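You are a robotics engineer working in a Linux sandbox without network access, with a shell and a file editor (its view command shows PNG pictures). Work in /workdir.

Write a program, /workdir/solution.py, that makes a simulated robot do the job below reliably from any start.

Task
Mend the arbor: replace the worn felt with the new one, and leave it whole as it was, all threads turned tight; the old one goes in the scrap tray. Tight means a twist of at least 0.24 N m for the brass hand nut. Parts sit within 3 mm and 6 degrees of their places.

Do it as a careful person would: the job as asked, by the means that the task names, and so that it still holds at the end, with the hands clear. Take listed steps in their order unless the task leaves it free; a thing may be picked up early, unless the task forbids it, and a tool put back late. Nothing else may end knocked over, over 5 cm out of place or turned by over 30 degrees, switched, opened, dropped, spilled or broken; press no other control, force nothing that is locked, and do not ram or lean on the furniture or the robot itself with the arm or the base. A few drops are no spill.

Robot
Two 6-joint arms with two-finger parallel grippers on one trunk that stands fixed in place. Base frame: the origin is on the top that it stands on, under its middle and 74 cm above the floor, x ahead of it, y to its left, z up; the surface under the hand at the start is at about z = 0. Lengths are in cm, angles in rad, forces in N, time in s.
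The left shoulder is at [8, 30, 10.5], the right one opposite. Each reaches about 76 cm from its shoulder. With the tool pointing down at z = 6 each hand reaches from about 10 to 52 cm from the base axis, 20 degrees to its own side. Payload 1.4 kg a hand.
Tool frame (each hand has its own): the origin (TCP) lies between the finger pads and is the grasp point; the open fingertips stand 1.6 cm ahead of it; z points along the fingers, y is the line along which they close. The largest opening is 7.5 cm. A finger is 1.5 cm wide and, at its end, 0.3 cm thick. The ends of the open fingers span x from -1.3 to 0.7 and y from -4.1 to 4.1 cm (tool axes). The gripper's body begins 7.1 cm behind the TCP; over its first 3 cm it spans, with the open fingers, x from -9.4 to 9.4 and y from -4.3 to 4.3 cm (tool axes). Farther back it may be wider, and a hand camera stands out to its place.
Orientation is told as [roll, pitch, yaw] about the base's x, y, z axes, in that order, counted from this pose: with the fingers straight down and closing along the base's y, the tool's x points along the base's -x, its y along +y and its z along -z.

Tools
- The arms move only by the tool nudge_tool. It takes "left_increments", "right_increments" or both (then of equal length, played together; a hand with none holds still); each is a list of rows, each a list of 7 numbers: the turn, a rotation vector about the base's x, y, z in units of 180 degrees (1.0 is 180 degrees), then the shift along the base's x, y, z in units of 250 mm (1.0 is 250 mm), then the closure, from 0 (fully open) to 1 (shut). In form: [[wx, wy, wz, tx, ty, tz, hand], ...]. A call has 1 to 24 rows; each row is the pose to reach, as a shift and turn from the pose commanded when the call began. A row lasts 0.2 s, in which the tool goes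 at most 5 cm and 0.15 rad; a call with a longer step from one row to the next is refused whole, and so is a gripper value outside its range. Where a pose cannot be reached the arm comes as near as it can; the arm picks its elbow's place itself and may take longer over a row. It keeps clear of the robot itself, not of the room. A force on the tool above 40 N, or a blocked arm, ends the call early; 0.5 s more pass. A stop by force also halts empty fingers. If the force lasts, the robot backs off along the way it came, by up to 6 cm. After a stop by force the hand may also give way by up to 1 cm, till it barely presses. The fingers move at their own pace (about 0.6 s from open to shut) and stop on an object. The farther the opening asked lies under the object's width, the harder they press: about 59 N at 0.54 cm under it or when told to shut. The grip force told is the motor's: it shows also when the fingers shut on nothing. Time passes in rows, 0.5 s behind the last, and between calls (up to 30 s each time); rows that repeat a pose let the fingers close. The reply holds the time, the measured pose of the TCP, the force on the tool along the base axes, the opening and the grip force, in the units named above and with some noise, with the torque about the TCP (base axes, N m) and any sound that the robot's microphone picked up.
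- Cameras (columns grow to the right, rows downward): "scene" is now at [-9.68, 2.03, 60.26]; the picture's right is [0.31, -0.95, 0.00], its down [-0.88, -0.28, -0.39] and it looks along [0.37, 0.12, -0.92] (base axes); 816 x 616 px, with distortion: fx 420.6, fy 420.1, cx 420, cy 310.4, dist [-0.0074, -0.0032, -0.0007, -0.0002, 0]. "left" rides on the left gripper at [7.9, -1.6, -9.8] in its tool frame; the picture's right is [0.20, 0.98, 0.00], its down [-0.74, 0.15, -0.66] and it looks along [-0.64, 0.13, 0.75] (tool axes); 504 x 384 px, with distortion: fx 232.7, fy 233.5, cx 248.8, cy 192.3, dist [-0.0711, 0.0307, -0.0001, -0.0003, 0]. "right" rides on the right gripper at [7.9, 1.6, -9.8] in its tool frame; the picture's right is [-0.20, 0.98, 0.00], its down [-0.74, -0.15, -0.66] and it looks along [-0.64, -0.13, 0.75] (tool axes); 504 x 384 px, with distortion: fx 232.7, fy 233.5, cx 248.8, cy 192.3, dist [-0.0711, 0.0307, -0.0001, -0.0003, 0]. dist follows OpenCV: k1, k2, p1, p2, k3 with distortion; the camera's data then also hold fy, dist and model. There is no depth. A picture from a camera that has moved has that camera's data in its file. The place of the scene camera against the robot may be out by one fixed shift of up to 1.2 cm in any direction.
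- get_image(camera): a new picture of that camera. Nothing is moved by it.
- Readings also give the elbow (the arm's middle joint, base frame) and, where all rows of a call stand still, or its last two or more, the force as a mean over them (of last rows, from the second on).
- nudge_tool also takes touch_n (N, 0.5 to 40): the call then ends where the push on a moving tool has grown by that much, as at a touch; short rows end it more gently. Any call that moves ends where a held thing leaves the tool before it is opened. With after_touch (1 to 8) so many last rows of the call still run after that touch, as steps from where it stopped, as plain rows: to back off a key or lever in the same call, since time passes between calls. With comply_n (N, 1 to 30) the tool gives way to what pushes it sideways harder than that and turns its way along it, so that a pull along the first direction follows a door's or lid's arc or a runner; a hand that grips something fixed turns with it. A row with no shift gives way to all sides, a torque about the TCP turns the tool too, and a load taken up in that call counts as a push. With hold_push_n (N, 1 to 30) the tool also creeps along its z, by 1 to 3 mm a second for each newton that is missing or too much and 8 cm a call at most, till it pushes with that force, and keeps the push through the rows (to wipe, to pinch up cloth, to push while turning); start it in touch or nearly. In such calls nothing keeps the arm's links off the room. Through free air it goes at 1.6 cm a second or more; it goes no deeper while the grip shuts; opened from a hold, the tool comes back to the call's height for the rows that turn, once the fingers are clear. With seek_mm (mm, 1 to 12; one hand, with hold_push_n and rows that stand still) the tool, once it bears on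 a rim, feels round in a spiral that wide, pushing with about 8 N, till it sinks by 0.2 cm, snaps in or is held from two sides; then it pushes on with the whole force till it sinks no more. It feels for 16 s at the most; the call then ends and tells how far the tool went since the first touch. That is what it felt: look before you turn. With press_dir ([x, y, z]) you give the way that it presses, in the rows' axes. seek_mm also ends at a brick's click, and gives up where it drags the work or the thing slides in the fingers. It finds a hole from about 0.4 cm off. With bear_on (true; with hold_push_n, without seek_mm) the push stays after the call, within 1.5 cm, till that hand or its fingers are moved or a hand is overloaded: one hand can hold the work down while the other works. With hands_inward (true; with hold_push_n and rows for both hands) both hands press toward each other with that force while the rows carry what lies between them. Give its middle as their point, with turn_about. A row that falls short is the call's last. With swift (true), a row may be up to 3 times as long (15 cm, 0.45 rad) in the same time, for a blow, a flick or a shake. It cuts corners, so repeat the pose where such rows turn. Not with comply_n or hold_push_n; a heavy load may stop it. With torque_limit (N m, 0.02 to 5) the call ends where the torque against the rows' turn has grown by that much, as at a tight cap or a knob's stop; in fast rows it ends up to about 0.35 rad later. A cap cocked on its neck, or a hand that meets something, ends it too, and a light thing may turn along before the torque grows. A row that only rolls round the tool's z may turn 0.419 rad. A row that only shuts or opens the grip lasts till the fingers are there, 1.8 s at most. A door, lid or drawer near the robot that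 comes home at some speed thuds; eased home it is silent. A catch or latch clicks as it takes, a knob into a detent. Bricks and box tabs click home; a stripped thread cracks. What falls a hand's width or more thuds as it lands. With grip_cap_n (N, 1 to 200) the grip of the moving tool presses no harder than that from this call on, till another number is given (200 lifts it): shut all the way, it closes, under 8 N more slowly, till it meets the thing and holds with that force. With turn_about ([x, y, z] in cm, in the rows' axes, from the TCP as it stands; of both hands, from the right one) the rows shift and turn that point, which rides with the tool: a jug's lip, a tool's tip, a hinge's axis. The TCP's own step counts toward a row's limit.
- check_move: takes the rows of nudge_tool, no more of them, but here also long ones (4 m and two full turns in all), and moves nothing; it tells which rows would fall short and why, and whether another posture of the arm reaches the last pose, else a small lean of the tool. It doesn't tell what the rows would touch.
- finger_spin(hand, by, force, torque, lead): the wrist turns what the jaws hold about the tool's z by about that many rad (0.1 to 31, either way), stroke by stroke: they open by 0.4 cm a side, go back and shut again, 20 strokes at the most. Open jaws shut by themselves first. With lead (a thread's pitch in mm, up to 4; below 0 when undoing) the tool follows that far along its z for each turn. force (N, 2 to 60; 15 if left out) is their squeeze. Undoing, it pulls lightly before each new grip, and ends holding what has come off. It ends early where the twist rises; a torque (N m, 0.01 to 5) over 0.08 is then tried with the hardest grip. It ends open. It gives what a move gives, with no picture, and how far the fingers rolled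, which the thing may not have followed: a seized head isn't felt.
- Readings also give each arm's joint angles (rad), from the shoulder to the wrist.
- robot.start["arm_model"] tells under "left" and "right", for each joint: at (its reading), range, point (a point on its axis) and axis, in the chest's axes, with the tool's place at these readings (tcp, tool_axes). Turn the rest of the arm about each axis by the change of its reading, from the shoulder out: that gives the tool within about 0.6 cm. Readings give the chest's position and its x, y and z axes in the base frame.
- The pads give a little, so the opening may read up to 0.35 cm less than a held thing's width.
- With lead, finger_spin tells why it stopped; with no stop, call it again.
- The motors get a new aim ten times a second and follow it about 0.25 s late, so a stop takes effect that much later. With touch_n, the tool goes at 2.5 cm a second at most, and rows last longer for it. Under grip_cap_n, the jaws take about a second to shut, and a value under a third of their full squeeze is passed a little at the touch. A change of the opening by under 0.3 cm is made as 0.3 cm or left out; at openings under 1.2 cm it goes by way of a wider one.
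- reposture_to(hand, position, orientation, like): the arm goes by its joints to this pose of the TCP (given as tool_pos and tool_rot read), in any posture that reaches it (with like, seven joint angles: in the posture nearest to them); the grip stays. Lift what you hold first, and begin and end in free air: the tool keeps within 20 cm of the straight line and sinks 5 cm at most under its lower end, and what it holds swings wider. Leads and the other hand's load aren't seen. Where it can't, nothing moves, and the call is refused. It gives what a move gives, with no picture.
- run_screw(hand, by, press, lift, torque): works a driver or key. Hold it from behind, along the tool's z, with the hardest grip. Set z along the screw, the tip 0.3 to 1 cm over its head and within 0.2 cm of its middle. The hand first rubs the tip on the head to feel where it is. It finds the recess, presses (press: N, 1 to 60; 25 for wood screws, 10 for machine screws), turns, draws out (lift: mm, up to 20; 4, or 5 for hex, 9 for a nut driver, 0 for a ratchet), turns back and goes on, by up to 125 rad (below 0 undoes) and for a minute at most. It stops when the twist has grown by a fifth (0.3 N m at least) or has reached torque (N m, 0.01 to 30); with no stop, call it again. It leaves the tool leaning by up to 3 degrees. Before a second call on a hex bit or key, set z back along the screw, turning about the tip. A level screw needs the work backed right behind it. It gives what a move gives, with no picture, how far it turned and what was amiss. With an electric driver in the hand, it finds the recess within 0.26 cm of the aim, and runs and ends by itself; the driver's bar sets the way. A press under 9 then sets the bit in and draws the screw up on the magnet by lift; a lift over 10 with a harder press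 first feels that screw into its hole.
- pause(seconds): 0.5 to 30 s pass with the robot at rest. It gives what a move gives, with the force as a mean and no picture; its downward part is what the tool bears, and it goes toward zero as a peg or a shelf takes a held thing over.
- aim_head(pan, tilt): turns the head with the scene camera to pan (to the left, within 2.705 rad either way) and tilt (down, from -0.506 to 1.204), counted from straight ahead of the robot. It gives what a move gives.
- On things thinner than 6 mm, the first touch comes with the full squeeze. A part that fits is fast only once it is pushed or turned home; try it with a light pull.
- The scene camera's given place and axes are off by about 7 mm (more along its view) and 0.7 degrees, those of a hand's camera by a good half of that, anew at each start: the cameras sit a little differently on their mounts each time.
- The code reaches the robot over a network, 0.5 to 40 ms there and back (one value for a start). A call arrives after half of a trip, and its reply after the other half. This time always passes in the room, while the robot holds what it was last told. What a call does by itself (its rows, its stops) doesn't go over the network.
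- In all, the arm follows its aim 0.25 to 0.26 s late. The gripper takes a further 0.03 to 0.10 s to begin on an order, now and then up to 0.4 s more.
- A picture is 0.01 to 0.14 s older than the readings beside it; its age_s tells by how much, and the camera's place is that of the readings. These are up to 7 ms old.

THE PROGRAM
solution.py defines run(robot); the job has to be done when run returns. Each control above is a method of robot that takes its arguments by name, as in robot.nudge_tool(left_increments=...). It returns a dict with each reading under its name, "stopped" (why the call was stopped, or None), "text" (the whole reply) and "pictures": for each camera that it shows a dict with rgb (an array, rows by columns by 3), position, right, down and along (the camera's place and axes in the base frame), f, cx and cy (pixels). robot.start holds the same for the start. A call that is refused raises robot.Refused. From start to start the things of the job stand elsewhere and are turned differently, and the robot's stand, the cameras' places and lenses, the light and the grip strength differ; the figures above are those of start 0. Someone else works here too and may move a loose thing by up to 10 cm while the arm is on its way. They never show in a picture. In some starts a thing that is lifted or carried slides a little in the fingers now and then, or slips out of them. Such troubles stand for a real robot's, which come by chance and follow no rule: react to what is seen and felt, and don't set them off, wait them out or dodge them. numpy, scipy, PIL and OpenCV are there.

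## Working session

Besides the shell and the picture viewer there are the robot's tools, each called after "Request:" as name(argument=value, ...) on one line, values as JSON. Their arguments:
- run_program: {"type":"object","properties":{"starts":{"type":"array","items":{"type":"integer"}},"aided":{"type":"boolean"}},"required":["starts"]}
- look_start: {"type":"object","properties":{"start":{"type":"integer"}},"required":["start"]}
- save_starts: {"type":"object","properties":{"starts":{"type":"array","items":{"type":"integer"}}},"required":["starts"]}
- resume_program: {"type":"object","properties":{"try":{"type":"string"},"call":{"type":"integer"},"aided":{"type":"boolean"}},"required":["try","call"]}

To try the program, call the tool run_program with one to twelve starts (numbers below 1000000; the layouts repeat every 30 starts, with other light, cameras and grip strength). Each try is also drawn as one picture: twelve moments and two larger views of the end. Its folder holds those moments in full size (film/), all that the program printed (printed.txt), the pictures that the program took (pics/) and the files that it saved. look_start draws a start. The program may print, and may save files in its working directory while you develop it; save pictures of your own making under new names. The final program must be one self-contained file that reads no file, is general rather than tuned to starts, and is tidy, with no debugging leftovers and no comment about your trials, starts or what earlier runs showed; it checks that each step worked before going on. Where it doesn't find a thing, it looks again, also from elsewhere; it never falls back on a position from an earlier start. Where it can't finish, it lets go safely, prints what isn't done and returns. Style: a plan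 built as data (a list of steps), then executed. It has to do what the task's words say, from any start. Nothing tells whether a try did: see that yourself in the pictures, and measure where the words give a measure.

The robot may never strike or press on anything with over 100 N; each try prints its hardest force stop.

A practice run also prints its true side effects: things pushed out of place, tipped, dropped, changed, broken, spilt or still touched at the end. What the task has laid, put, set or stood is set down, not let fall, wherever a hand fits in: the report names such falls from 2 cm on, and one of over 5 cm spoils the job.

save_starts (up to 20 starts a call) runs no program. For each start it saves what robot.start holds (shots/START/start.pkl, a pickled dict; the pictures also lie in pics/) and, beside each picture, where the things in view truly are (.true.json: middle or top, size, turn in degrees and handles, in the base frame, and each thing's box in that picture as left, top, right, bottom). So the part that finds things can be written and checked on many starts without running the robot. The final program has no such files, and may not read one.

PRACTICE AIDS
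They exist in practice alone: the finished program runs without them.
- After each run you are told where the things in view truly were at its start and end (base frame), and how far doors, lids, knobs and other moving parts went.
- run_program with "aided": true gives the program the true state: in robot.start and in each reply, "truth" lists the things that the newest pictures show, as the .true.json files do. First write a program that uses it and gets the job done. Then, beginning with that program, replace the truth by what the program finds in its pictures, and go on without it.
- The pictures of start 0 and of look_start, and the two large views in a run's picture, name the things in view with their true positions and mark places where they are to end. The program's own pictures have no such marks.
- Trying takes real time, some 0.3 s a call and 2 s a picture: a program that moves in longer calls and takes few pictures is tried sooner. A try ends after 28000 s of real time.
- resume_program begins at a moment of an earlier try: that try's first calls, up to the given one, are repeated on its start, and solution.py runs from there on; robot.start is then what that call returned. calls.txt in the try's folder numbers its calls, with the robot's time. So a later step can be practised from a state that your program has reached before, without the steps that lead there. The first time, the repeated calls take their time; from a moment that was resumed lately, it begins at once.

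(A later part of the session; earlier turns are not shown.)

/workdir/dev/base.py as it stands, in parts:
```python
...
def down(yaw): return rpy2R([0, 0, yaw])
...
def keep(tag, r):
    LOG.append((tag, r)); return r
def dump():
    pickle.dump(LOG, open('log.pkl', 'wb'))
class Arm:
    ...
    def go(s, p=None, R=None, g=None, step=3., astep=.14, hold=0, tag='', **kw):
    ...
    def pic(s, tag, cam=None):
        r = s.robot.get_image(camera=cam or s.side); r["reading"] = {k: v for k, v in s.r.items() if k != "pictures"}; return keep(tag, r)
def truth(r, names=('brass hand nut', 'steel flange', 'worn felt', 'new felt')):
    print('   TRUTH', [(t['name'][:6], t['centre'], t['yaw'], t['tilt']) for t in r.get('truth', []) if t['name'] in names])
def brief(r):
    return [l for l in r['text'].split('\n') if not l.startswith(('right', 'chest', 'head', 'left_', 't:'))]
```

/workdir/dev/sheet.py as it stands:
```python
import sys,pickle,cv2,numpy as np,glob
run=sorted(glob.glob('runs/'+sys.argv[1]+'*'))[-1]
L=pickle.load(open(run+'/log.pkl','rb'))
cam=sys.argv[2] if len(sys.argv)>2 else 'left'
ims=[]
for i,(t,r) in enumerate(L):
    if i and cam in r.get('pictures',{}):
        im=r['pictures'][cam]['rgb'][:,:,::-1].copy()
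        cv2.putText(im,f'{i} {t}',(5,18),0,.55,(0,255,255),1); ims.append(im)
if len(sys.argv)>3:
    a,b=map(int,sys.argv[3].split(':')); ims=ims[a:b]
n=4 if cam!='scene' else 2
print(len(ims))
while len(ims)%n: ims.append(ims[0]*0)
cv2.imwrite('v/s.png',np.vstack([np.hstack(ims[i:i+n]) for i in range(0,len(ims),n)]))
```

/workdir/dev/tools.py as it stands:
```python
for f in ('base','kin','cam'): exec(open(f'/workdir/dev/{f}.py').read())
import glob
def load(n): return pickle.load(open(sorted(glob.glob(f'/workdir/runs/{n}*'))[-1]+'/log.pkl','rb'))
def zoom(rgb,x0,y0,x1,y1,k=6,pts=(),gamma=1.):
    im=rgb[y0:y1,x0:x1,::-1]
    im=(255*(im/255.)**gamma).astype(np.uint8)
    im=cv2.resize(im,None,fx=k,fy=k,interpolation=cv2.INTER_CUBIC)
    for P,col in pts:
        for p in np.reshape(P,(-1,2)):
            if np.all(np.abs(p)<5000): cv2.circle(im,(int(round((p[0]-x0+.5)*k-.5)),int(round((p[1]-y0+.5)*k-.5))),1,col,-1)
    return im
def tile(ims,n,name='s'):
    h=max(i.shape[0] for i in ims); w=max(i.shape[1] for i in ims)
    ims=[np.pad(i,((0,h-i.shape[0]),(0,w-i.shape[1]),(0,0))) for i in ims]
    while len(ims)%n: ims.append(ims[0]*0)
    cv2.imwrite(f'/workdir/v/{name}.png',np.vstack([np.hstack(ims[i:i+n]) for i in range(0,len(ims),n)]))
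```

Request:
run_program(starts=[2], aided=true)

```text
start 2: the program ran to its end; ended at 175 s after 81 calls; force stops 0; side effects: pa nut is still touched; picture: runs/006_start2/film.png
truly, at the start (base frame, cm): new felt middle [25.6, 18.8, 1.3], turned -44.0 degrees; steel flange middle [19.0, 7.0, 11.5], turned -90.0 degrees; brass hand nut middle [19.0, 7.0, 12.9], turned -90.0 degrees; worn felt middle [19.0, 7.0, 9.7], turned -90.0 degrees; tray top [15.0, -10.0, 0.4], turned -90.0 degrees; gauge holder middle [23.0, 50.0, 2.4], turned -90.0 degrees; black clamp knob middle [9.0, 45.0, 1.1], turned 90.0 degrees; leaflet middle [45.6, 4.5, 13.3], turned -90.0 degrees; blue gauge arm middle [10.4, 53.0, 1.2], turned -86.0 degrees; scrap tray middle [15.0, -10.0, 1.5], turned -90.0 degrees; leaflet middle [41.9, 68.0, 13.3], turned -90.0 degrees; granite gauge stand middle [18.0, 68.0, 9.1], turned -90.0 degrees
truly, at the end (base frame, cm): new felt middle [25.6, 18.8, 1.3], turned -44.0 degrees; steel flange middle [19.0, 7.0, 11.5], turned 61.0 degrees; brass hand nut middle [19.2, 7.0, 15.4], turned -27.0 degrees; worn felt middle [19.0, 7.0, 9.7], turned -49.0 degrees; tray top [15.0, -10.0, 0.4], turned -90.0 degrees; scrap tray middle [15.0, -10.0, 1.5], turned -90.0 degrees; leaflet middle [45.6, 4.5, 13.3], turned -90.0 degrees; black clamp knob middle [9.0, 45.0, 1.1], turned 90.0 degrees; dial gauge middle [23.0, 50.0, 6.2], turned -90.0 degrees
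 dR [-0.46 -0.51 -0.  ] F [1.1, -1.2, 0.1] M [-0.02, 0.03, 0.0] gap 3.47 28.9 stop None
turn t 151.5 p [18.7   6.68 14.63] dp [-0.35 -0.17 -0.23] rot [ 0.11  1.09 15.87] dR [-0.2   1.08 -1.32] F [-0.1, 0.6, -0.6] M [-0.48, -0.21, -0.09] gap 3.47 27.2 stop None
   TRUTH [('new fe', [25.6, 18.8, 1.3], -44.0, 0), ('steel ', [19.0, 7.0, 11.5], 61.0, 0), ('brass ', [19.0, 7.0, 13.9], 32.0, 0), ('worn f', [19.0, 7.0, 9.7], -49.0, 0)]
open t 152.5 p [18.93  6.83 14.69] dp [-0.12 -0.02 -0.17] rot [ 0.11  0.52 16.62] dR [-0.04  0.53 -0.57] F [0.2, 0.0, -1.1] M [-0.03, 0.02, -0.05] gap 5.26 0.1 stop None
back t 156.8 p [19.17  6.87 14.81] dp [ 0.12  0.02 -0.09] rot [  -0.11    0.   -131.61] dR [0.08 0.09 0.17] F [0.1, -0.6, 0.0] M [-0.01, 0.05, 0.06] gap 5.26 0.0 stop None
shut t 158.4 p [19.3   6.62 14.82] dp [ 0.25 -0.23 -0.08] rot [   0.57   -0.23 -131.84] dR [-0.55 -0.27 -0.06] F [0.6, 0.6, 0.0] M [-0.07, -0.09, -0.02] gap 3.47 28.7 stop None
turn t 162.7 p [18.72  6.68 14.72] dp [-0.33 -0.17 -0.24] rot [ 0.    1.03 16.1 ] dR [-0.3   0.99 -1.09] F [-3.8, 2.7, -0.6] M [-0.25, -0.16, -0.1] gap 3.47 27.7 stop None
   TRUTH [('new fe', [25.6, 18.8, 1.3], -44.0, 0), ('steel ', [19.0, 7.0, 11.5], 61.0, 0), ('brass ', [19.0, 7.0, 14.0], -177.0, 0), ('worn f', [19.0, 7.0, 9.7], -49.0, 0)]
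open t 163.9 p [18.84  6.77 14.69] dp [-0.21 -0.08 -0.27] rot [ 0.23  0.52 16.1 ] dR [ 0.07  0.56 -1.09] F [-1.0, 1.0, -1.6] M [-0.09, 0.03, -0.07] gap 5.26 0.0 stop None
back t 168.3 p [19.05  6.91 14.91] dp [ 0.    0.06 -0.09] rot [  -0.11   -0.11 -131.49] dR [-0.01  0.16  0.29] F [2.4, -4.6, 3.0] M [0.09, 0.02, 0.03] gap 5.26 0.0 stop None
shut t 169.8 p [19.3   6.62 14.94] dp [ 0.25 -0.23 -0.06] rot [   0.63    0.   -131.61] dR [-0.42 -0.47  0.17] F [-0.5, 0.1, 0.0] M [-0.14, -0.2, -0.01] gap 3.47 28.3 stop None
turn t 174.2 p [18.81  6.66 14.86] dp [-0.24 -0.19 -0.2 ] rot [ 0.52  0.92 16.79] dR [ 0.23  1.03 -0.41] F [0.6, -3.0, 0.4] M [0.0, 0.1, -0.1] gap 3.47 27.7 stop None
   TRUTH [('new fe', [25.6, 18.8, 1.3], -44.0, 0), ('steel ', [19.0, 7.0, 11.5], 61.0, 0), ('brass ', [19.0, 7.0, 14.0], -27.0, 2), ('worn f', [19.0, 7.0, 9.7], -49.0, 0)]
lift t 174.9 p [18.93  6.73 16.23] dp [-0.12 -0.12 -0.27] rot [ 0.29  0.52 16.9 ] dR [ 0.12  0.58 -0.29] F [-1.3, 0.6, -3.6] M [-0.09, 0.0, -0.01] gap 3.47 27.7 stop None
   TRUTH [('new fe', [25.6, 18.8, 1.3], -44.0, 0), ('steel ', [19.0, 7.0, 11.5], 61.0, 0), ('brass ', [19.2, 7.0, 15.4], -27.0, 2), ('worn f', [19.0, 7.0, 9.7], -49.0, 0)]
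```

```bash
cd /workdir; head -24 runs/006*/printed.txt; grep TRUTH runs/006*/printed.txt | cut -c 50-; python3 dev/sheet.py 006
```

```text
up t 1.0 p [26.99 28.07 16.27] dp [-0.01  0.07 -0.23] rot [ 0.    0.23 -5.61] dR [0.02 0.23 0.11] F [0.7, 0.2, -2.6] M [-0.03, -0.07, -0.01] gap 7.49 0.0 stop None
over t 2.7 p [21.01 14.02 16.93] dp [ 0.01  0.02 -0.07] rot [ -0.11  -0.29 -45.78] dR [-0.29 -0.12  0.06] F [2.0, -2.0, 1.6] M [0.03, -0.04, 0.02] gap 7.49 0.0 stop None
over t 3.9 p [18.96  7.1  16.95] dp [-0.04  0.1  -0.05] rot [  0.    -0.11 -59.82] dR [-0.1  -0.06  0.34] F [-0.8, 2.4, -1.6] M [0.03, -0.06, -0.01] gap 7.49 0.0 stop None
low t 6.2 p [19.15  6.87 13.91] dp [0.1  0.02 0.01] rot [  -0.17   -0.11 -131.26] dR [0.03 0.2  0.52] F [1.9, -1.4, 0.9] M [0.03, -0.01, 0.06] gap 5.3 0.0 stop None
shut t 7.6 p [19.44  6.66 13.92] dp [ 0.39 -0.19  0.02] rot [   0.4     0.4  -133.33] dR [ 0.02 -0.57 -1.55] F [1.9, -1.2, -0.1] M [-0.14, 0.0, -0.34] gap 3.98 58.7 stop None
turn t 12.0 p [17.6   6.29 13.93] dp [-1.45 -0.56 -0.03] rot [-0.11  3.78 15.99] dR [-1.19  3.59 -1.2 ] F [-1.4, -4.8, 0.0] M [-0.38, 0.09, -0.13] gap 3.39 59.2 stop None
   TRUTH [('new fe', [25.6, 18.8, 1.3], -44.0, 0), ('steel ', [19.0, 7.0, 11.5], -88.0, 0), ('brass ', [19.0, 7.0, 13.0], 32.0, 0), ('worn f', [19.0, 7.0, 9.7], -89.0, 0)]
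open t 13.0 p [18.75  7.01 13.7 ] dp [-0.3   0.16 -0.26] rot [ 1.09  0.52 17.02] dR [ 0.89  0.81 -0.18] F [-0.8, 1.3, -1.6] M [-0.04, 0.07, -0.07] gap 5.23 0.0 stop None
back t 17.4 p [19.11  6.85 13.91] dp [ 0.06  0.   -0.09] rot [  -0.17    0.11 -131.38] dR [0.2  0.05 0.4 ] F [1.8, -3.2, 0.9] M [0.04, 0.04, 0.07] gap 5.23 0.0 stop None
shut t 18.9 p [19.37  6.72 14.09] dp [ 0.32 -0.13  0.09] rot [   0.92    0.11 -131.61] dR [-0.52 -0.76  0.17] F [0.4, 0.8, 0.1] M [-0.07, -0.05, 0.0] gap 3.47 28.7 stop None
turn t 23.3 p [18.64  6.64 13.99] dp [-0.41 -0.21 -0.07] rot [-0.17  1.09 16.33] dR [-0.48  0.99 -0.86] F [0.6, -2.8, 0.5] M [-0.16, 0.03, -0.08] gap 3.47 27.7 stop None
   TRUTH [('new fe', [25.6, 18.8, 1.3], -44.0, 0), ('steel ', [19.0, 7.0, 11.5], -84.0, 0), ('brass ', [19.0, 7.0, 13.1], -177.0, 0), ('worn f', [19.0, 7.0, 9.7], -88.0, 0)]
open t 24.3 p [18.86  6.79 13.94] dp [-0.19 -0.06 -0.12] rot [ 0.    0.69 16.79] dR [-0.2   0.66 -0.4 ] F [-1.9, 1.0, -2.6] M [-0.07, 0.07, -0.05] gap 5.26 0.1 stop None
back t 28.6 p [19.16  6.82 14.05] dp [ 0.11 -0.03 -0.05] rot [  -0.11   -0.17 -131.49] dR [-0.05  0.2   0.29] F [3.3, -5.8, 3.2] M [0.08, -0.02, 0.03] gap 5.26 0.0 stop None
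shut t 34.1 p [19.34  6.53 14.06] dp [ 0.29 -0.32 -0.04] rot [   0.92   -0.17 -131.78] dR [-0.74 -0.57  0.  ] F [-0.2, 1.0, -0.9] M [-0.28, -0.27, -0.11] gap 3.67 28.5 stop None
turn t 39.0 p [18.79  6.67 13.98] dp [-0.26 -0.18 -0.18] rot [ 0.17  0.69 16.39] dR [-0.03  0.71 -0.8 ] F [-0.7, -1.5, -0.3] M [-0.26, -0.25, -0.02] gap 3.47 29.7 stop None
   TRUTH [('new fe', [25.6, 18.8, 1.3], -44.0, 0), ('steel ', [19.0, 7.0, 11.5], 61.0, 0), ('brass ', [19.0, 7.0, 13.2], -26.0, 0), ('worn f', [19.0, 7.0, 9.7], -49.0, 0)]
open t 40.0 p [18.91  6.76 14.05] dp [-0.14 -0.09 -0.11] rot [ 0.    0.29 17.02] dR [-0.08  0.27 -0.17] F [-0.5, -0.6, 0.5] M [0.0, 0.02, 0.0] gap 5.26 0.1 stop None
back t 44.3 p [19.07  6.78 14.12] dp [ 0.02 -0.07 -0.08] rot [  -0.23    0.11 -131.26] dR [0.24 0.1  0.52] F [2.4, -3.1, 1.6] M [-0.02, 0.0, 0.02] gap 5.26 0.0 stop None
shut t 45.9 p [19.29  6.59 14.24] dp [ 0.24 -0.26  0.04] rot [   0.92   -0.23 -131.78] dR [-0.78 -0.53  0.  ] F [1.6, -1.7, 0.2] M [-0.04, 0.09, -0.01] gap 3.47 28.9 stop None
turn t 50.2 p [18.75  6.65 14.1 ] dp [-0.3  -0.2  -0.16] rot [-0.11  1.09 16.33] dR [-0.42  1.01 -0.86] F [1.8, -4.7, 2.5] M [0.1, 0.01, -0.12] gap 3.47 29.3 stop None
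   TRUTH [('new fe', [25.6, 18.8, 1.3], -44.0, 0), ('steel ', [19.0, 7.0, 11.5], 61.0, 0), ('brass ', [19.0, 7.0, 13.2], 123.0, 0), ('worn f', [19.0, 7.0, 9.7], -49.0, 0)]
open t 51.2 p [18.8   6.74 14.13] dp [-0.25 -0.11 -0.13] rot [ 0.23  0.69 16.79] dR [ 0.02  0.72 -0.4 ] F [0.1, -0.1, -0.5] M [-0.05, 0.03, -0.05] gap 5.26 0.0 stop None
back t 55.5 p [19.08  6.89 14.13] dp [ 0.03  0.04 -0.07] rot [  -0.29    0.11 -131.72] dR [0.28 0.14 0.06] F [-0.8, 4.8, -3.3] M [-0.07, 0.01, 0.05] gap 5.26 0.1 stop None
, ('steel ', [19.0, 7.0, 11.5], -88.0, 0), ('brass ', [19.0, 7.0, 13.0], 32.0, 0), ('worn f', [19.0, 7.0, 9.7], -89.0, 0)]
, ('steel ', [19.0, 7.0, 11.5], -84.0, 0), ('brass ', [19.0, 7.0, 13.1], -177.0, 0), ('worn f', [19.0, 7.0, 9.7], -88.0, 0)]
, ('steel ', [19.0, 7.0, 11.5], 61.0, 0), ('brass ', [19.0, 7.0, 13.2], -26.0, 0), ('worn f', [19.0, 7.0, 9.7], -49.0, 0)]
, ('steel ', [19.0, 7.0, 11.5], 61.0, 0), ('brass ', [19.0, 7.0, 13.2], 123.0, 0), ('worn f', [19.0, 7.0, 9.7], -49.0, 0)]
, ('steel ', [19.0, 7.0, 11.5], 61.0, 0), ('brass ', [19.0, 7.0, 13.3], -87.0, 0), ('worn f', [19.0, 7.0, 9.7], -49.0, 0)]
, ('steel ', [19.0, 7.0, 11.5], 61.0, 0), ('brass ', [19.0, 7.0, 13.4], 63.0, 0), ('worn f', [19.0, 7.0, 9.7], -49.0, 0)]
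, ('steel ', [19.0, 7.0, 11.5], 61.0, 0), ('brass ', [19.0, 7.0, 13.4], -147.0, 0), ('worn f', [19.0, 7.0, 9.7], -49.0, 0)]
, ('steel ', [19.0, 7.0, 11.5], 61.0, 0), ('brass ', [19.0, 7.0, 13.5], 3.0, 0), ('worn f', [19.0, 7.0, 9.7], -49.0, 0)]
, ('steel ', [19.0, 7.0, 11.5], 61.0, 0), ('brass ', [19.0, 7.0, 13.6], 153.0, 0), ('worn f', [19.0, 7.0, 9.7], -49.0, 0)]
, ('steel ', [19.0, 7.0, 11.5], 61.0, 0), ('brass ', [19.0, 7.0, 13.7], -57.0, 0), ('worn f', [19.0, 7.0, 9.7], -49.0, 0)]
, ('steel ', [19.0, 7.0, 11.5], 61.0, 0), ('brass ', [19.0, 7.0, 13.7], 93.0, 0), ('worn f', [19.0, 7.0, 9.7], -49.0, 0)]
, ('steel ', [19.0, 7.0, 11.5], 61.0, 0), ('brass ', [19.0, 7.0, 13.8], -117.0, 0), ('worn f', [19.0, 7.0, 9.7], -49.0, 0)]
, ('steel ', [19.0, 7.0, 11.5], 61.0, 0), ('brass ', [19.0, 7.0, 13.9], 32.0, 0), ('worn f', [19.0, 7.0, 9.7], -49.0, 0)]
, ('steel ', [19.0, 7.0, 11.5], 61.0, 0), ('brass ', [19.0, 7.0, 14.0], -177.0, 0), ('worn f', [19.0, 7.0, 9.7], -49.0, 0)]
, ('steel ', [19.0, 7.0, 11.5], 61.0, 0), ('brass ', [19.0, 7.0, 14.0], -27.0, 2), ('worn f', [19.0, 7.0, 9.7], -49.0, 0)]
, ('steel ', [19.0, 7.0, 11.5], 61.0, 0), ('brass ', [19.2, 7.0, 15.4], -27.0, 2), ('worn f', [19.0, 7.0, 9.7], -49.0, 0)]
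18
```

```bash
cd /workdir; cat > dev/e5.py <<'EOF'
def run(robot):
    keep('start', robot.start)
    L = Arm(robot, 'left'); L.g = 1
    Y = down(-1.05)
    def put(xy, z0, yaw=-1.05):
        L.go([*xy, min(16.5, L.cp[2])], down(yaw), tag='over'); L.pic('over')
        L.go([*xy, z0 + 1.2], tag='low'); truth(L.pic('low'))
        r = L.go([*xy, z0 - 1], tag='touch', touch_n=4, step=.2); print(brief(r)); truth(L.pic('touch'))
        L.cp = L.p
        L.go(g=0, tag='open', hold=2); truth(L.pic('open'))
        L.go([*xy, 6], tag='up'); truth(L.pic('up'))
    L.go([19, 7, 17], Y, tag='y'); L.pic('nutheld')
    put([14, 19], 1.9)
    L.go([14, 19, 17]); L.go([19, 7, 17], Y); L.pic('flange')
    L.go([19.05, 6.85, 12.9], tag='low'); L.pic('flangelow')
    L.go(g=1, grip_cap_n=20, tag='shut'); truth(L.pic('flangeshut'))
    L.go([19.05, 6.85, 17], tag='lift', step=.5); truth(L.pic('flangeheld'))
    put([20, 24], 1.8, -.5)
    L.go([20, 24, 16.5]); L.go([19, 7, 17], Y); L.pic('felt')
    L.go([19.05, 6.85, 10.6], tag='low'); L.pic('feltlow')
    L.go(g=1, grip_cap_n=20, tag='shut'); truth(L.pic('feltshut'))
    L.go([19.05, 6.85, 17], tag='lift', step=.5); truth(L.pic('feltheld'))
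    L.go([17, 0, 14.5], tag='via')
    L.go([15, -10, 9], down(-1.3), tag='via')
    put([15, -10], 2.4, -1.3)
    L.go([17, -3, 13], tag='via'); L.go([18, 2, 16], tag='via');
    for yaw in (-1.05, -2.2, -1.6, -.5, 0, .5, -1.05):
        L.go([19, 7, 17], down(yaw), tag='yaw'); L.pic('bare%.1f' % yaw)
    L.go([19, 7, 12], tag='low'); L.pic('barelow')
    L.go([16.5, 11, 10], tag='low'); L.pic('bareside')
    L.go([16.5, 11, 16], tag='low'); L.pic('bareside')
    L.pic('scene', 'scene')
    dump()
EOF
cat dev/base.py dev/kin.py dev/e5.py > solution.py; tail -3 runs/006*/calls.txt
```

```text
79 174.2 s get_image
80 174.9 s nudge_tool
81 175.0 s get_image
```

Request:
resume_program(try="006_start2", call=81, aided=true)

```text
start 2: the program ran to its end; ended at 237 s after 75 calls; force stops 0; side effects: none; picture: runs/007_start2/film.png
truly, at the start (base frame, cm): new felt middle [25.6, 18.8, 1.3], turned -44.0 degrees; steel flange middle [19.0, 7.0, 11.5], turned -90.0 degrees; brass hand nut middle [19.0, 7.0, 12.9], turned -90.0 degrees; worn felt middle [19.0, 7.0, 9.7], turned -90.0 degrees; tray top [15.0, -10.0, 0.4], turned -90.0 degrees; gauge holder middle [23.0, 50.0, 2.4], turned -90.0 degrees; black clamp knob middle [9.0, 45.0, 1.1], turned 90.0 degrees; leaflet middle [45.6, 4.5, 13.3], turned -90.0 degrees; blue gauge arm middle [10.4, 53.0, 1.2], turned -86.0 degrees; scrap tray middle [15.0, -10.0, 1.5], turned -90.0 degrees; leaflet middle [41.9, 68.0, 13.3], turned -90.0 degrees; granite gauge stand middle [18.0, 68.0, 9.1], turned -90.0 degrees
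truly, at the end (base frame, cm): new felt middle [26.5, 20.9, 1.3], turned -46.0 degrees; steel flange middle [33.2, 24.3, 0.6], turned -63.0 degrees; brass hand nut middle [14.1, 19.1, 1.0], turned -104.0 degrees; worn felt middle [15.3, -9.5, 1.7], turned -56.0 degrees; tray top [15.0, -10.0, 0.4], turned -90.0 degrees; scrap tray middle [15.0, -10.0, 1.5], turned -90.0 degrees; leaflet middle [45.8, 4.5, 13.3], turned -90.0 degrees; black clamp knob middle [9.0, 45.0, 1.1], turned 90.0 degrees; dial gauge middle [23.0, 50.0, 6.2], turned -90.0 degrees; gauge holder middle [23.0, 50.0, 2.4], turned -90.0 degrees; blue gauge arm middle [10.4, 53.0, 1.2], turned -86.0 degrees
0, 180), ('brass ', [14.1, 19.1, 1.0], -104.0, 0), ('worn f', [15.3, -9.5, 1.7], -56.0, 0)]
up t 218.3 p [ 15.02 -10.14   5.76] dp [ 0.02 -0.14 -0.24] rot [ -0.4   -0.92 -76.72] dR [-0.99  0.16 -2.24] F [-0.4, 2.1, -1.6] M [-0.07, -0.07, 0.02] gap 7.49 0.1 stop None
   TRUTH [('new fe', [26.5, 20.9, 1.3], -46.0, 0), ('steel ', [33.2, 24.3, 0.6], -63.0, 180), ('brass ', [14.1, 19.1, 1.0], -104.0, 0), ('worn f', [15.3, -9.5, 1.7], -56.0, 0)]
via t 219.7 p [17.03 -3.14 12.72] dp [ 0.03 -0.14 -0.28] rot [ -0.4   -1.03 -76.72] dR [-1.1   0.13 -2.24] F [1.3, -4.4, 1.6] M [0.01, -0.03, 0.02] gap 7.49 0.1 stop None
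via t 220.8 p [17.99  1.85 15.77] dp [-0.01 -0.15 -0.23] rot [ -0.29  -0.92 -76.72] dR [-0.96  0.05 -2.24] F [2.7, -6.9, 3.6] M [0.04, -0.01, 0.05] gap 7.49 0.0 stop None
yaw t 221.8 p [19.05  6.81 16.89] dp [ 0.05 -0.19 -0.11] rot [ -0.4   -0.92 -62.8 ] dR [-1.   -0.09 -2.64] F [1.3, -3.5, 2.0] M [0.02, -0.01, -0.06] gap 7.49 0.0 stop None
yaw t 224.2 p [19.08  6.8  16.88] dp [ 0.08 -0.2  -0.12] rot [  -0.46   -0.74 -128.11] dR [-0.32  0.81 -2.07] F [2.0, -0.1, 1.5] M [-0.03, 0.0, 0.08] gap 7.49 0.0 stop None
yaw t 225.7 p [18.88  6.99 16.85] dp [-0.12 -0.01 -0.15] rot [ -0.52  -0.8  -94.42] dR [-0.77  0.56 -2.75] F [-2.4, 5.1, -4.7] M [-0.07, 0.05, -0.07] gap 7.49 0.1 stop None
yaw t 228.1 p [18.9   6.94 16.76] dp [-0.1  -0.06 -0.24] rot [ -0.29  -0.69 -31.17] dR [-0.59 -0.45 -2.52] F [-2.7, 4.8, -3.9] M [-0.01, 0.0, -0.06] gap 7.49 0.1 stop None
yaw t 229.5 p [18.98  6.76 16.83] dp [-0.02 -0.24 -0.17] rot [-0.57 -0.69 -2.58] dR [-0.59 -0.67 -2.58] F [0.3, -0.7, 1.3] M [0.01, -0.02, -0.03] gap 7.49 0.0 stop None
yaw t 230.9 p [19.01  6.86 16.84] dp [ 0.01 -0.14 -0.16] rot [-0.52 -0.69 26.13] dR [-0.14 -0.85 -2.52] F [0.9, -0.1, 0.3] M [0.04, -0.03, -0.09] gap 7.49 0.0 stop None
yaw t 233.9 p [19.01  7.01 16.85] dp [ 0.01  0.01 -0.15] rot [ -0.29  -0.92 -61.99] dR [-0.94 -0.19 -1.84] F [-3.5, 4.6, -4.0] M [-0.04, -0.01, 0.07] gap 7.49 0.1 stop None
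low t 234.9 p [18.98  6.89 11.76] dp [-0.02 -0.11 -0.24] rot [ -0.29  -0.69 -61.99] dR [-0.74 -0.08 -1.84] F [1.5, -3.3, 2.0] M [0.06, 0.02, 0.03] gap 7.49 0.1 stop None
low t 235.8 p [16.51 10.98  9.92] dp [ 0.01 -0.02 -0.08] rot [ -0.29  -0.69 -62.22] dR [-0.74 -0.08 -2.06] F [1.6, -2.7, 1.8] M [0.05, 0.0, 0.01] gap 7.49 0.0 stop None
low t 236.8 p [16.51 11.09 15.7 ] dp [ 0.01  0.09 -0.3 ] rot [ -0.29  -0.8  -62.22] dR [-0.84 -0.14 -2.06] F [-1.1, 2.5, -2.5] M [-0.04, -0.03, -0.02] gap 7.49 0.0 stop None
```

```bash
cd /workdir; head -60 runs/007*/printed.txt | sed -e 's/rot \[[^]]*\]//' -e 's/M \[[^]]*\]//' | cut -c1-200; python3 dev/sheet.py 007 left 0:16
```

```text
y t 177.5 p [19.14  7.09 17.09] dp [0.14 0.09 0.09]  dR [-0.45 -0.26  0.57] F [3.0, -4.7, 0.3]  gap 3.47 27.4 stop None
over t 179.1 p [14.17 18.96 16.48] dp [ 0.17 -0.04 -0.02]  dR [-0.39 -0.36  0.29] F [1.4, -3.5, 1.8]  gap 3.47 27.5 stop None
low t 180.5 p [14.12 19.05  7.85] dp [0.12 0.05 4.75]  dR [-0.61 -0.09  0.57] F [-0.3, -1.2, -0.4]  gap 3.47 27.4 stop None
   TRUTH [('new fe', [25.6, 18.8, 1.3], -44.0, 0), ('steel ', [19.0, 7.0, 11.5], 61.0, 0), ('brass ', [14.1, 19.1, 7.1], -104.0, 2), ('worn f', [19.0, 7.0, 9.7], -49.0, 0)]
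touch t 181.4 p [14.09 19.11  7.73] dp [0.09 0.11 6.83]  dR [-0.5  -0.16  0.57] F [-1.0, 0.5, -0.4]  gap 3.47 27.3 stop None
["left hand out of reach, approached as far as the arm can: row 2 (row 2: the arm would meet the robot's body; short by 0.3 cm and 0.0 rad)", "left joints allow a turn about the tool's z of: [2.094, -
   TRUTH [('new fe', [25.6, 18.8, 1.3], -44.0, 0), ('steel ', [19.0, 7.0, 11.5], 61.0, 0), ('brass ', [14.1, 19.2, 7.0], -104.0, 1), ('worn f', [19.0, 7.0, 9.7], -49.0, 0)]
open t 182.8 p [14.1  19.11  7.73] dp [0.01 0.   0.  ]  dR [-0.5  -0.16  0.29] F [-0.6, -0.1, 0.1]  gap 7.45 0.1 stop None
   TRUTH [('new fe', [25.6, 18.8, 1.3], -44.0, 0), ('steel ', [19.0, 7.0, 11.5], 61.0, 0), ('brass ', [14.1, 19.1, 1.0], -104.0, 0), ('worn f', [19.0, 7.0, 9.7], -49.0, 0)]
up t 183.6 p [14.1  19.11  7.73] dp [0.1  0.11 1.73]  dR [-0.5  -0.16  0.29] F [0.1, -1.0, 0.5]  gap 7.45 0.2 stop None
   TRUTH [('new fe', [25.6, 18.8, 1.3], -44.0, 0), ('steel ', [19.0, 7.0, 11.5], 61.0, 0), ('brass ', [14.1, 19.1, 1.0], -104.0, 0), ('worn f', [19.0, 7.0, 9.7], -49.0, 0)]
 t 185.0 p [14.16 19.14 16.44] dp [ 0.16  0.14 -0.56]  dR [-0.59 -0.01  0.17] F [0.0, 2.1, -1.5]  gap 7.45 0.2 stop None
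 t 186.5 p [19.2   7.26 16.49] dp [ 0.2   0.26 -0.51]  dR [-0.74 -0.1   0.28] F [-2.2, 4.2, -3.4]  gap 7.45 0.0 stop None
low t 187.5 p [19.22  6.97 12.59] dp [ 0.17  0.12 -0.31]  dR [-0.74 -0.1   0.28] F [1.1, -1.2, 2.5]  gap 7.45 0.0 stop None
shut t 190.6 p [19.03  6.87 12.5 ] dp [-0.02  0.02 -0.4 ]  dR [-0.89  0.28  0.45] F [-0.3, 0.8, -0.4]  gap 5.62 23.5 stop None
   TRUTH [('new fe', [25.6, 18.8, 1.3], -44.0, 0), ('steel ', [19.0, 7.0, 11.5], 61.0, 0), ('brass ', [14.1, 19.1, 1.0], -104.0, 0), ('worn f', [19.0, 7.0, 9.7], -49.0, 0)]
lift t 193.0 p [19.11  6.91 16.39] dp [ 0.06  0.06 -0.61]  dR [-0.79  0.34  0.34] F [-0.4, 1.7, -3.3]  gap 5.62 23.5 stop None
   TRUTH [('new fe', [25.6, 18.8, 1.3], -44.0, 0), ('steel ', [19.0, 6.9, 15.3], 61.0, 0), ('brass ', [14.1, 19.1, 1.0], -104.0, 0), ('worn f', [19.1, 7.0, 13.5], -49.0, 0)]
over t 195.7 p [20.3  22.4  16.22] dp [ 0.3  -1.6  -0.28]  dR [-1.09 -0.63 -2.18] F [-0.5, 0.4, -0.1]  gap 3.28 0.1 stop stopped in row 6 (left hand): the held thing left the tool; the commanded pose 
low t 197.5 p [20.19 22.26  4.05] dp [ 0.19 -1.74  1.05]  dR [-0.98 -0.56 -2.35] F [3.8, -1.7, 0.4]  gap 0.0 0.2 stop None
   TRUTH [('new fe', [26.5, 20.9, 1.3], -46.0, 0), ('steel ', [33.2, 24.3, 0.6], -63.0, 180), ('brass ', [14.1, 19.1, 1.0], -104.0, 0), ('worn f', [19.0, 7.0, 9.7], -38.0, 0)]
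touch t 198.4 p [20.2  22.29  4.  ] dp [ 0.2  -1.71  3.2 ]  dR [-0.93 -0.59 -2.24] F [0.1, 0.3, 0.6]  gap 0.0 0.1 stop None
["left hand out of reach, approached as far as the arm can: row 2 (row 2: the arm would meet the robot's body; short by 0.4 cm and 0.0 rad)", "left joints allow a turn about the tool's z of: [0.0, -2.
   TRUTH [('new fe', [26.5, 20.9, 1.3], -46.0, 0), ('steel ', [33.2, 24.3, 0.6], -63.0, 180), ('brass ', [14.1, 19.1, 1.0], -104.0, 0), ('worn f', [19.0, 7.0, 9.7], -38.0, 0)]
open t 200.0 p [20.2  22.32  4.01] dp [0.   0.03 0.01]  dR [-0.98 -0.56 -2.24] F [0.3, -0.4, 0.2]  gap 7.49 0.2 stop None
   TRUTH [('new fe', [26.5, 20.9, 1.3], -46.0, 0), ('steel ', [33.2, 24.3, 0.6], -63.0, 180), ('brass ', [14.1, 19.1, 1.0], -104.0, 0), ('worn f', [19.0, 7.0, 9.7], -38.0, 0)]
up t 200.8 p [20.2  22.32  4.01] dp [ 0.2  -1.68 -1.99]  dR [-0.98 -0.56 -2.24] F [-0.5, 0.4, 1.3]  gap 7.49 0.1 stop None
   TRUTH [('new fe', [26.5, 20.9, 1.3], -46.0, 0), ('steel ', [33.2, 24.3, 0.6], -63.0, 180), ('brass ', [14.1, 19.1, 1.0], -104.0, 0), ('worn f', [19.0, 7.0, 9.7], -38.0, 0)]
 t 202.2 p [20.12 22.41 14.35] dp [ 0.12 -1.59 -2.15]  dR [-0.84 -0.31 -2.12] F [-1.1, 0.3, -3.2]  gap 7.49 0.0 stop None
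 t 203.9 p [19.22  5.55 15.01] dp [ 0.22 -1.45 -1.99]  dR [-1.33 -0.08 -1.95] F [-2.3, 5.2, -3.2]  gap 7.49 0.0 stop None
low t 205.1 p [19.25  5.2   8.83] dp [ 0.2  -1.65 -1.77]  dR [-1.48 -0.16 -1.95] F [1.0, -0.9, 1.2]  gap 7.49 0.1 stop None
shut t 207.5 p [19.65  5.33  8.65] dp [ 0.6  -1.52 -1.95]  dR [-0.97 -0.73 -2.23] F [-1.7, 4.3, -0.3]  gap 5.19 24.5 stop None
   TRUTH [('new fe', [26.5, 20.9, 1.3], -46.0, 0), ('steel ', [33.2, 24.3, 0.6], -63.0, 180), ('brass ', [14.1, 19.1, 1.0], -104.0, 0), ('worn f', [19.0, 7.0, 9.7], -42.0, 0)]
lift t 210.7 p [19.54  5.31 14.95] dp [ 0.49 -1.54 -2.05]  dR [-0.9  -0.62 -2.23] F [-0.8, 1.8, -1.7]  gap 5.38 22.1 stop None
   TRUTH [('new fe', [26.5, 20.9, 1.3], -46.0, 0), ('steel ', [33.2, 24.3, 0.6], -63.0, 180), ('brass ', [14.1, 19.1, 1.0], -104.0, 0), ('worn f', [18.8, 6.9, 16.0], -41.0, 0)]
via t 211.9 p [17.35 -1.4  12.55] dp [ 0.35 -1.4  -1.95]  dR [-0.8  -0.44 -2.23] F [-2.3, 7.0, -2.8]  gap 5.38 22.3 stop None
via t 213.2 p [ 15.31 -11.57   7.07] dp [ 0.31 -1.57 -1.93]  dR [-1.13  0.   -2.01] F [-2.2, 12.0, -3.3]  gap 5.38 21.7 stop None
over t 214.0 p [ 15.3  -11.65   7.16] dp [ 0.3  -1.65 -1.84]  dR [-1.24 -0.02 -2.01] F [-0.5, 2.8, -0.9]  gap 5.38 21.5 stop None
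low t 215.0 p [ 15.31 -11.67   2.83] dp [ 0.31 -1.67 -0.77]  dR [-1.62 -0.13 -1.89] F [1.5, -8.9, 5.4]  gap 5.38 21.9 stop None
   TRUTH [('new fe', [26.5, 20.9, 1.3], -46.0, 0), ('steel ', [33.2, 24.3, 0.6], -63.0, 180), ('brass ', [14.1, 19.1, 1.0], -104.0, 0), ('worn f', [15.3, -9.5, 3.4], -55.0, 1)]
touch t 215.9 p [ 15.22 -11.57   2.89] dp [ 0.22 -1.57  1.49]  dR [-1.43 -0.19 -1.89] F [0.1, -1.6, 0.2]  gap 5.38 21.5 stop stopped in row 2 (left hand): the force on the tool changed by as much as w
["left joints allow a turn about the tool's z of: [2.094, -2.094]", "stopped in row 2 (left hand): the force on the tool changed by as much as was asked; the commanded pose now lies on the row's line,
   TRUTH [('new fe', [26.5, 20.9, 1.3], -46.0, 0), ('steel ', [33.2, 24.3, 0.6], -63.0, 180), ('brass ', [14.1, 19.1, 1.0], -104.0, 0), ('worn f', [15.3, -9.4, 3.4], -55.0, 1)]
open t 217.3 p [ 15.26 -11.68   2.9 ] dp [ 0.04 -0.11  0.01]  dR [-0.99  0.16 -2.24] F [-0.8, -0.8, 0.2]  gap 7.49 0.1 stop None
   TRUTH [('new fe', [26.5, 20.9, 1.3], -46.0, 0), ('steel ', [33.2, 24.3, 0.6], -63.0, 180), ('brass ', [14.1, 19.1, 1.0], -104.0, 0), ('worn f', [15.3, -9.5, 1.7], -56.0, 0)]
up t 218.3 p [ 15.02 -10.14   5.76] dp [ 0.02 -0.14 -0.24]  dR [-0.99  0.16 -2.24] F [-0.4, 2.1, -1.6]  gap 7.49 0.1 stop None
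   TRUTH [('new fe', [26.5, 20.9, 1.3], -46.0, 0), ('steel ', [33.2, 24.3, 0.6], -63.0, 180), ('brass ', [14.1, 19.1, 1.0], -104.0, 0), ('worn f', [15.3, -9.5, 1.7], -56.0, 0)]
via t 219.7 p [17.03 -3.14 12.72] dp [ 0.03 -0.14 -0.28]  dR [-1.1   0.13 -2.24] F [1.3, -4.4, 1.6]  gap 7.49 0.1 stop None
via t 220.8 p [17.99  1.85 15.77] dp [-0.01 -0.15 -0.23]  dR [-0.96  0.05 -2.24] F [2.7, -6.9, 3.6]  gap 7.49 0.0 stop None
yaw t 221.8 p [19.05  6.81 16.89] dp [ 0.05 -0.19 -0.11]  dR [-1.   -0.09 -2.64] F [1.3, -3.5, 2.0]  gap 7.49 0.0 stop None
yaw t 224.2 p [19.08  6.8  16.88] dp [ 0.08 -0.2  -0.12]  dR [-0.32  0.81 -2.07] F [2.0, -0.1, 1.5]  gap 7.49 0.0 stop None
yaw t 225.7 p [18.88  6.99 16.85] dp [-0.12 -0.01 -0.15]  dR [-0.77  0.56 -2.75] F [-2.4, 5.1, -4.7]  gap 7.49 0.1 stop None
yaw t 228.1 p [18.9   6.94 16.76] dp [-0.1  -0.06 -0.24]  dR [-0.59 -0.45 -2.52] F [-2.7, 4.8, -3.9]  gap 7.49 0.1 stop None
yaw t 229.5 p [18.98  6.76 16.83] dp [-0.02 -0.24 -0.17]  dR [-0.59 -0.67 -2.58] F [0.3, -0.7, 1.3]  gap 7.49 0.0 stop None
yaw t 230.9 p [19.01  6.86 16.84] dp [ 0.01 -0.14 -0.16]  dR [-0.14 -0.85 -2.52] F [0.9, -0.1, 0.3]  gap 7.49 0.0 stop None
yaw t 233.9 p [19.01  7.01 16.85] dp [ 0.01  0.01 -0.15]  dR [-0.94 -0.19 -1.84] F [-3.5, 4.6, -4.0]  gap 7.49 0.1 stop None
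low t 234.9 p [18.98  6.89 11.76] dp [-0.02 -0.11 -0.24]  dR [-0.74 -0.08 -1.84] F [1.5, -3.3, 2.0]  gap 7.49 0.1 stop None
low t 235.8 p [16.51 10.98  9.92] dp [ 0.01 -0.02 -0.08]  dR [-0.74 -0.08 -2.06] F [1.6, -2.7, 1.8]  gap 7.49 0.0 stop None
low t 236.8 p [16.51 11.09 15.7 ] dp [ 0.01  0.09 -0.3 ]  dR [-0.84 -0.14 -2.06] F [-1.1, 2.5, -2.5]  gap 7.49 0.0 stop None
16
```

View /workdir/v/s.png

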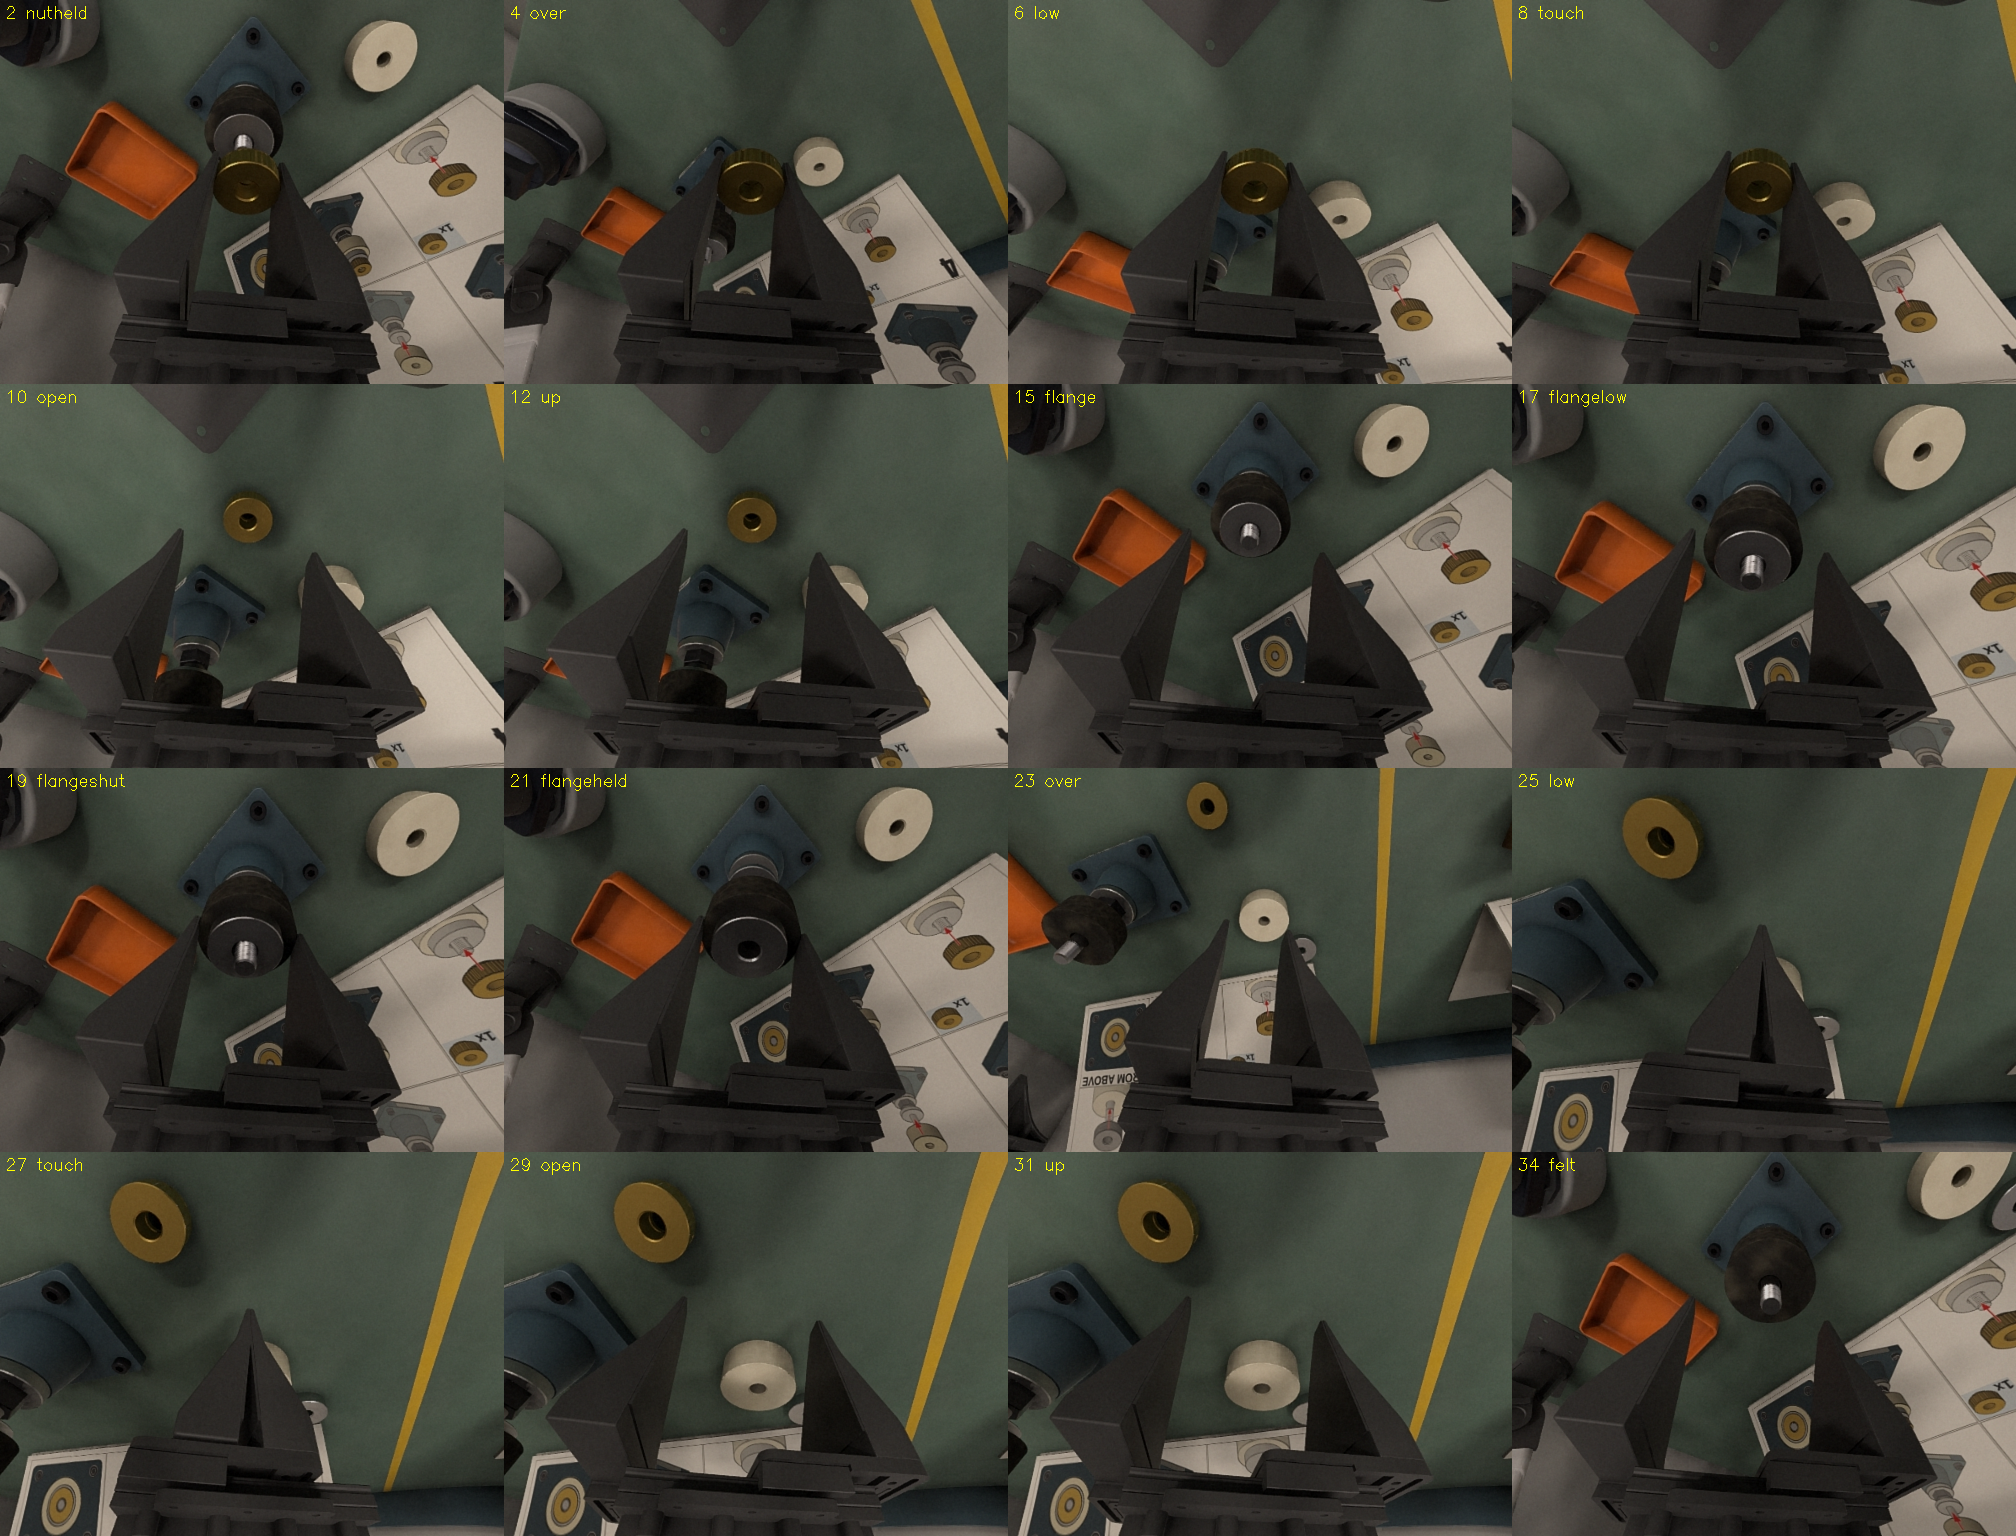

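```bash
cd /workdir; python3 - <<'EOF'
exec(open('dev/tools.py').read())
L=load('007')
for i,(t,r) in enumerate(L):
    if r.get('stopped'): print(i,t,brief(r))
print([(i,t) for i,(t,r) in enumerate(L) if r.get('pictures') and i>34])
idx=[i for i,(t,r) in enumerate(L) if t.startswith('bare')]
ims=[]
for i,b in ((idx[0],(180,10,310,190)),(idx[5],(180,0,310,180)),(idx[7],(180,20,310,200)),(idx[8],(180,90,310,270))):
    ims.append(zoom(L[i][1]['pictures']['left']['rgb'],*b,k=4,gamma=.7))
for i,b in ((2,(180,50,310,230)),(17,(180,50,310,230)),(21,(180,50,310,230)),(34,(190,10,320,190))):
    ims.append(zoom(L[i][1]['pictures']['left']['rgb'],*b,k=4,gamma=.7))
tile(ims,4)
EOF
```

```text
22 over ["left joints allow a turn about the tool's z of: [1.571, -1.571]", 'heard: thud', 'stopped in row 6 (left hand): the held thing left the tool; the commanded pose is now the measured one']
47 touch ["left joints allow a turn about the tool's z of: [2.094, -2.094]", "stopped in row 2 (left hand): the force on the tool changed by as much as was asked; the commanded pose now lies on the row's line, as far along as the tool got"]
[(36, 'feltlow'), (38, 'feltshut'), (40, 'feltheld'), (44, 'over'), (46, 'low'), (48, 'touch'), (50, 'open'), (52, 'up'), (56, 'bare-1.1'), (58, 'bare-2.2'), (60, 'bare-1.6'), (62, 'bare-0.5'), (64, 'bare0.0'), (66, 'bare0.5'), (68, 'bare-1.1'), (70, 'barelow'), (72, 'bareside'), (74, 'bareside'), (75, 'scene')]
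```

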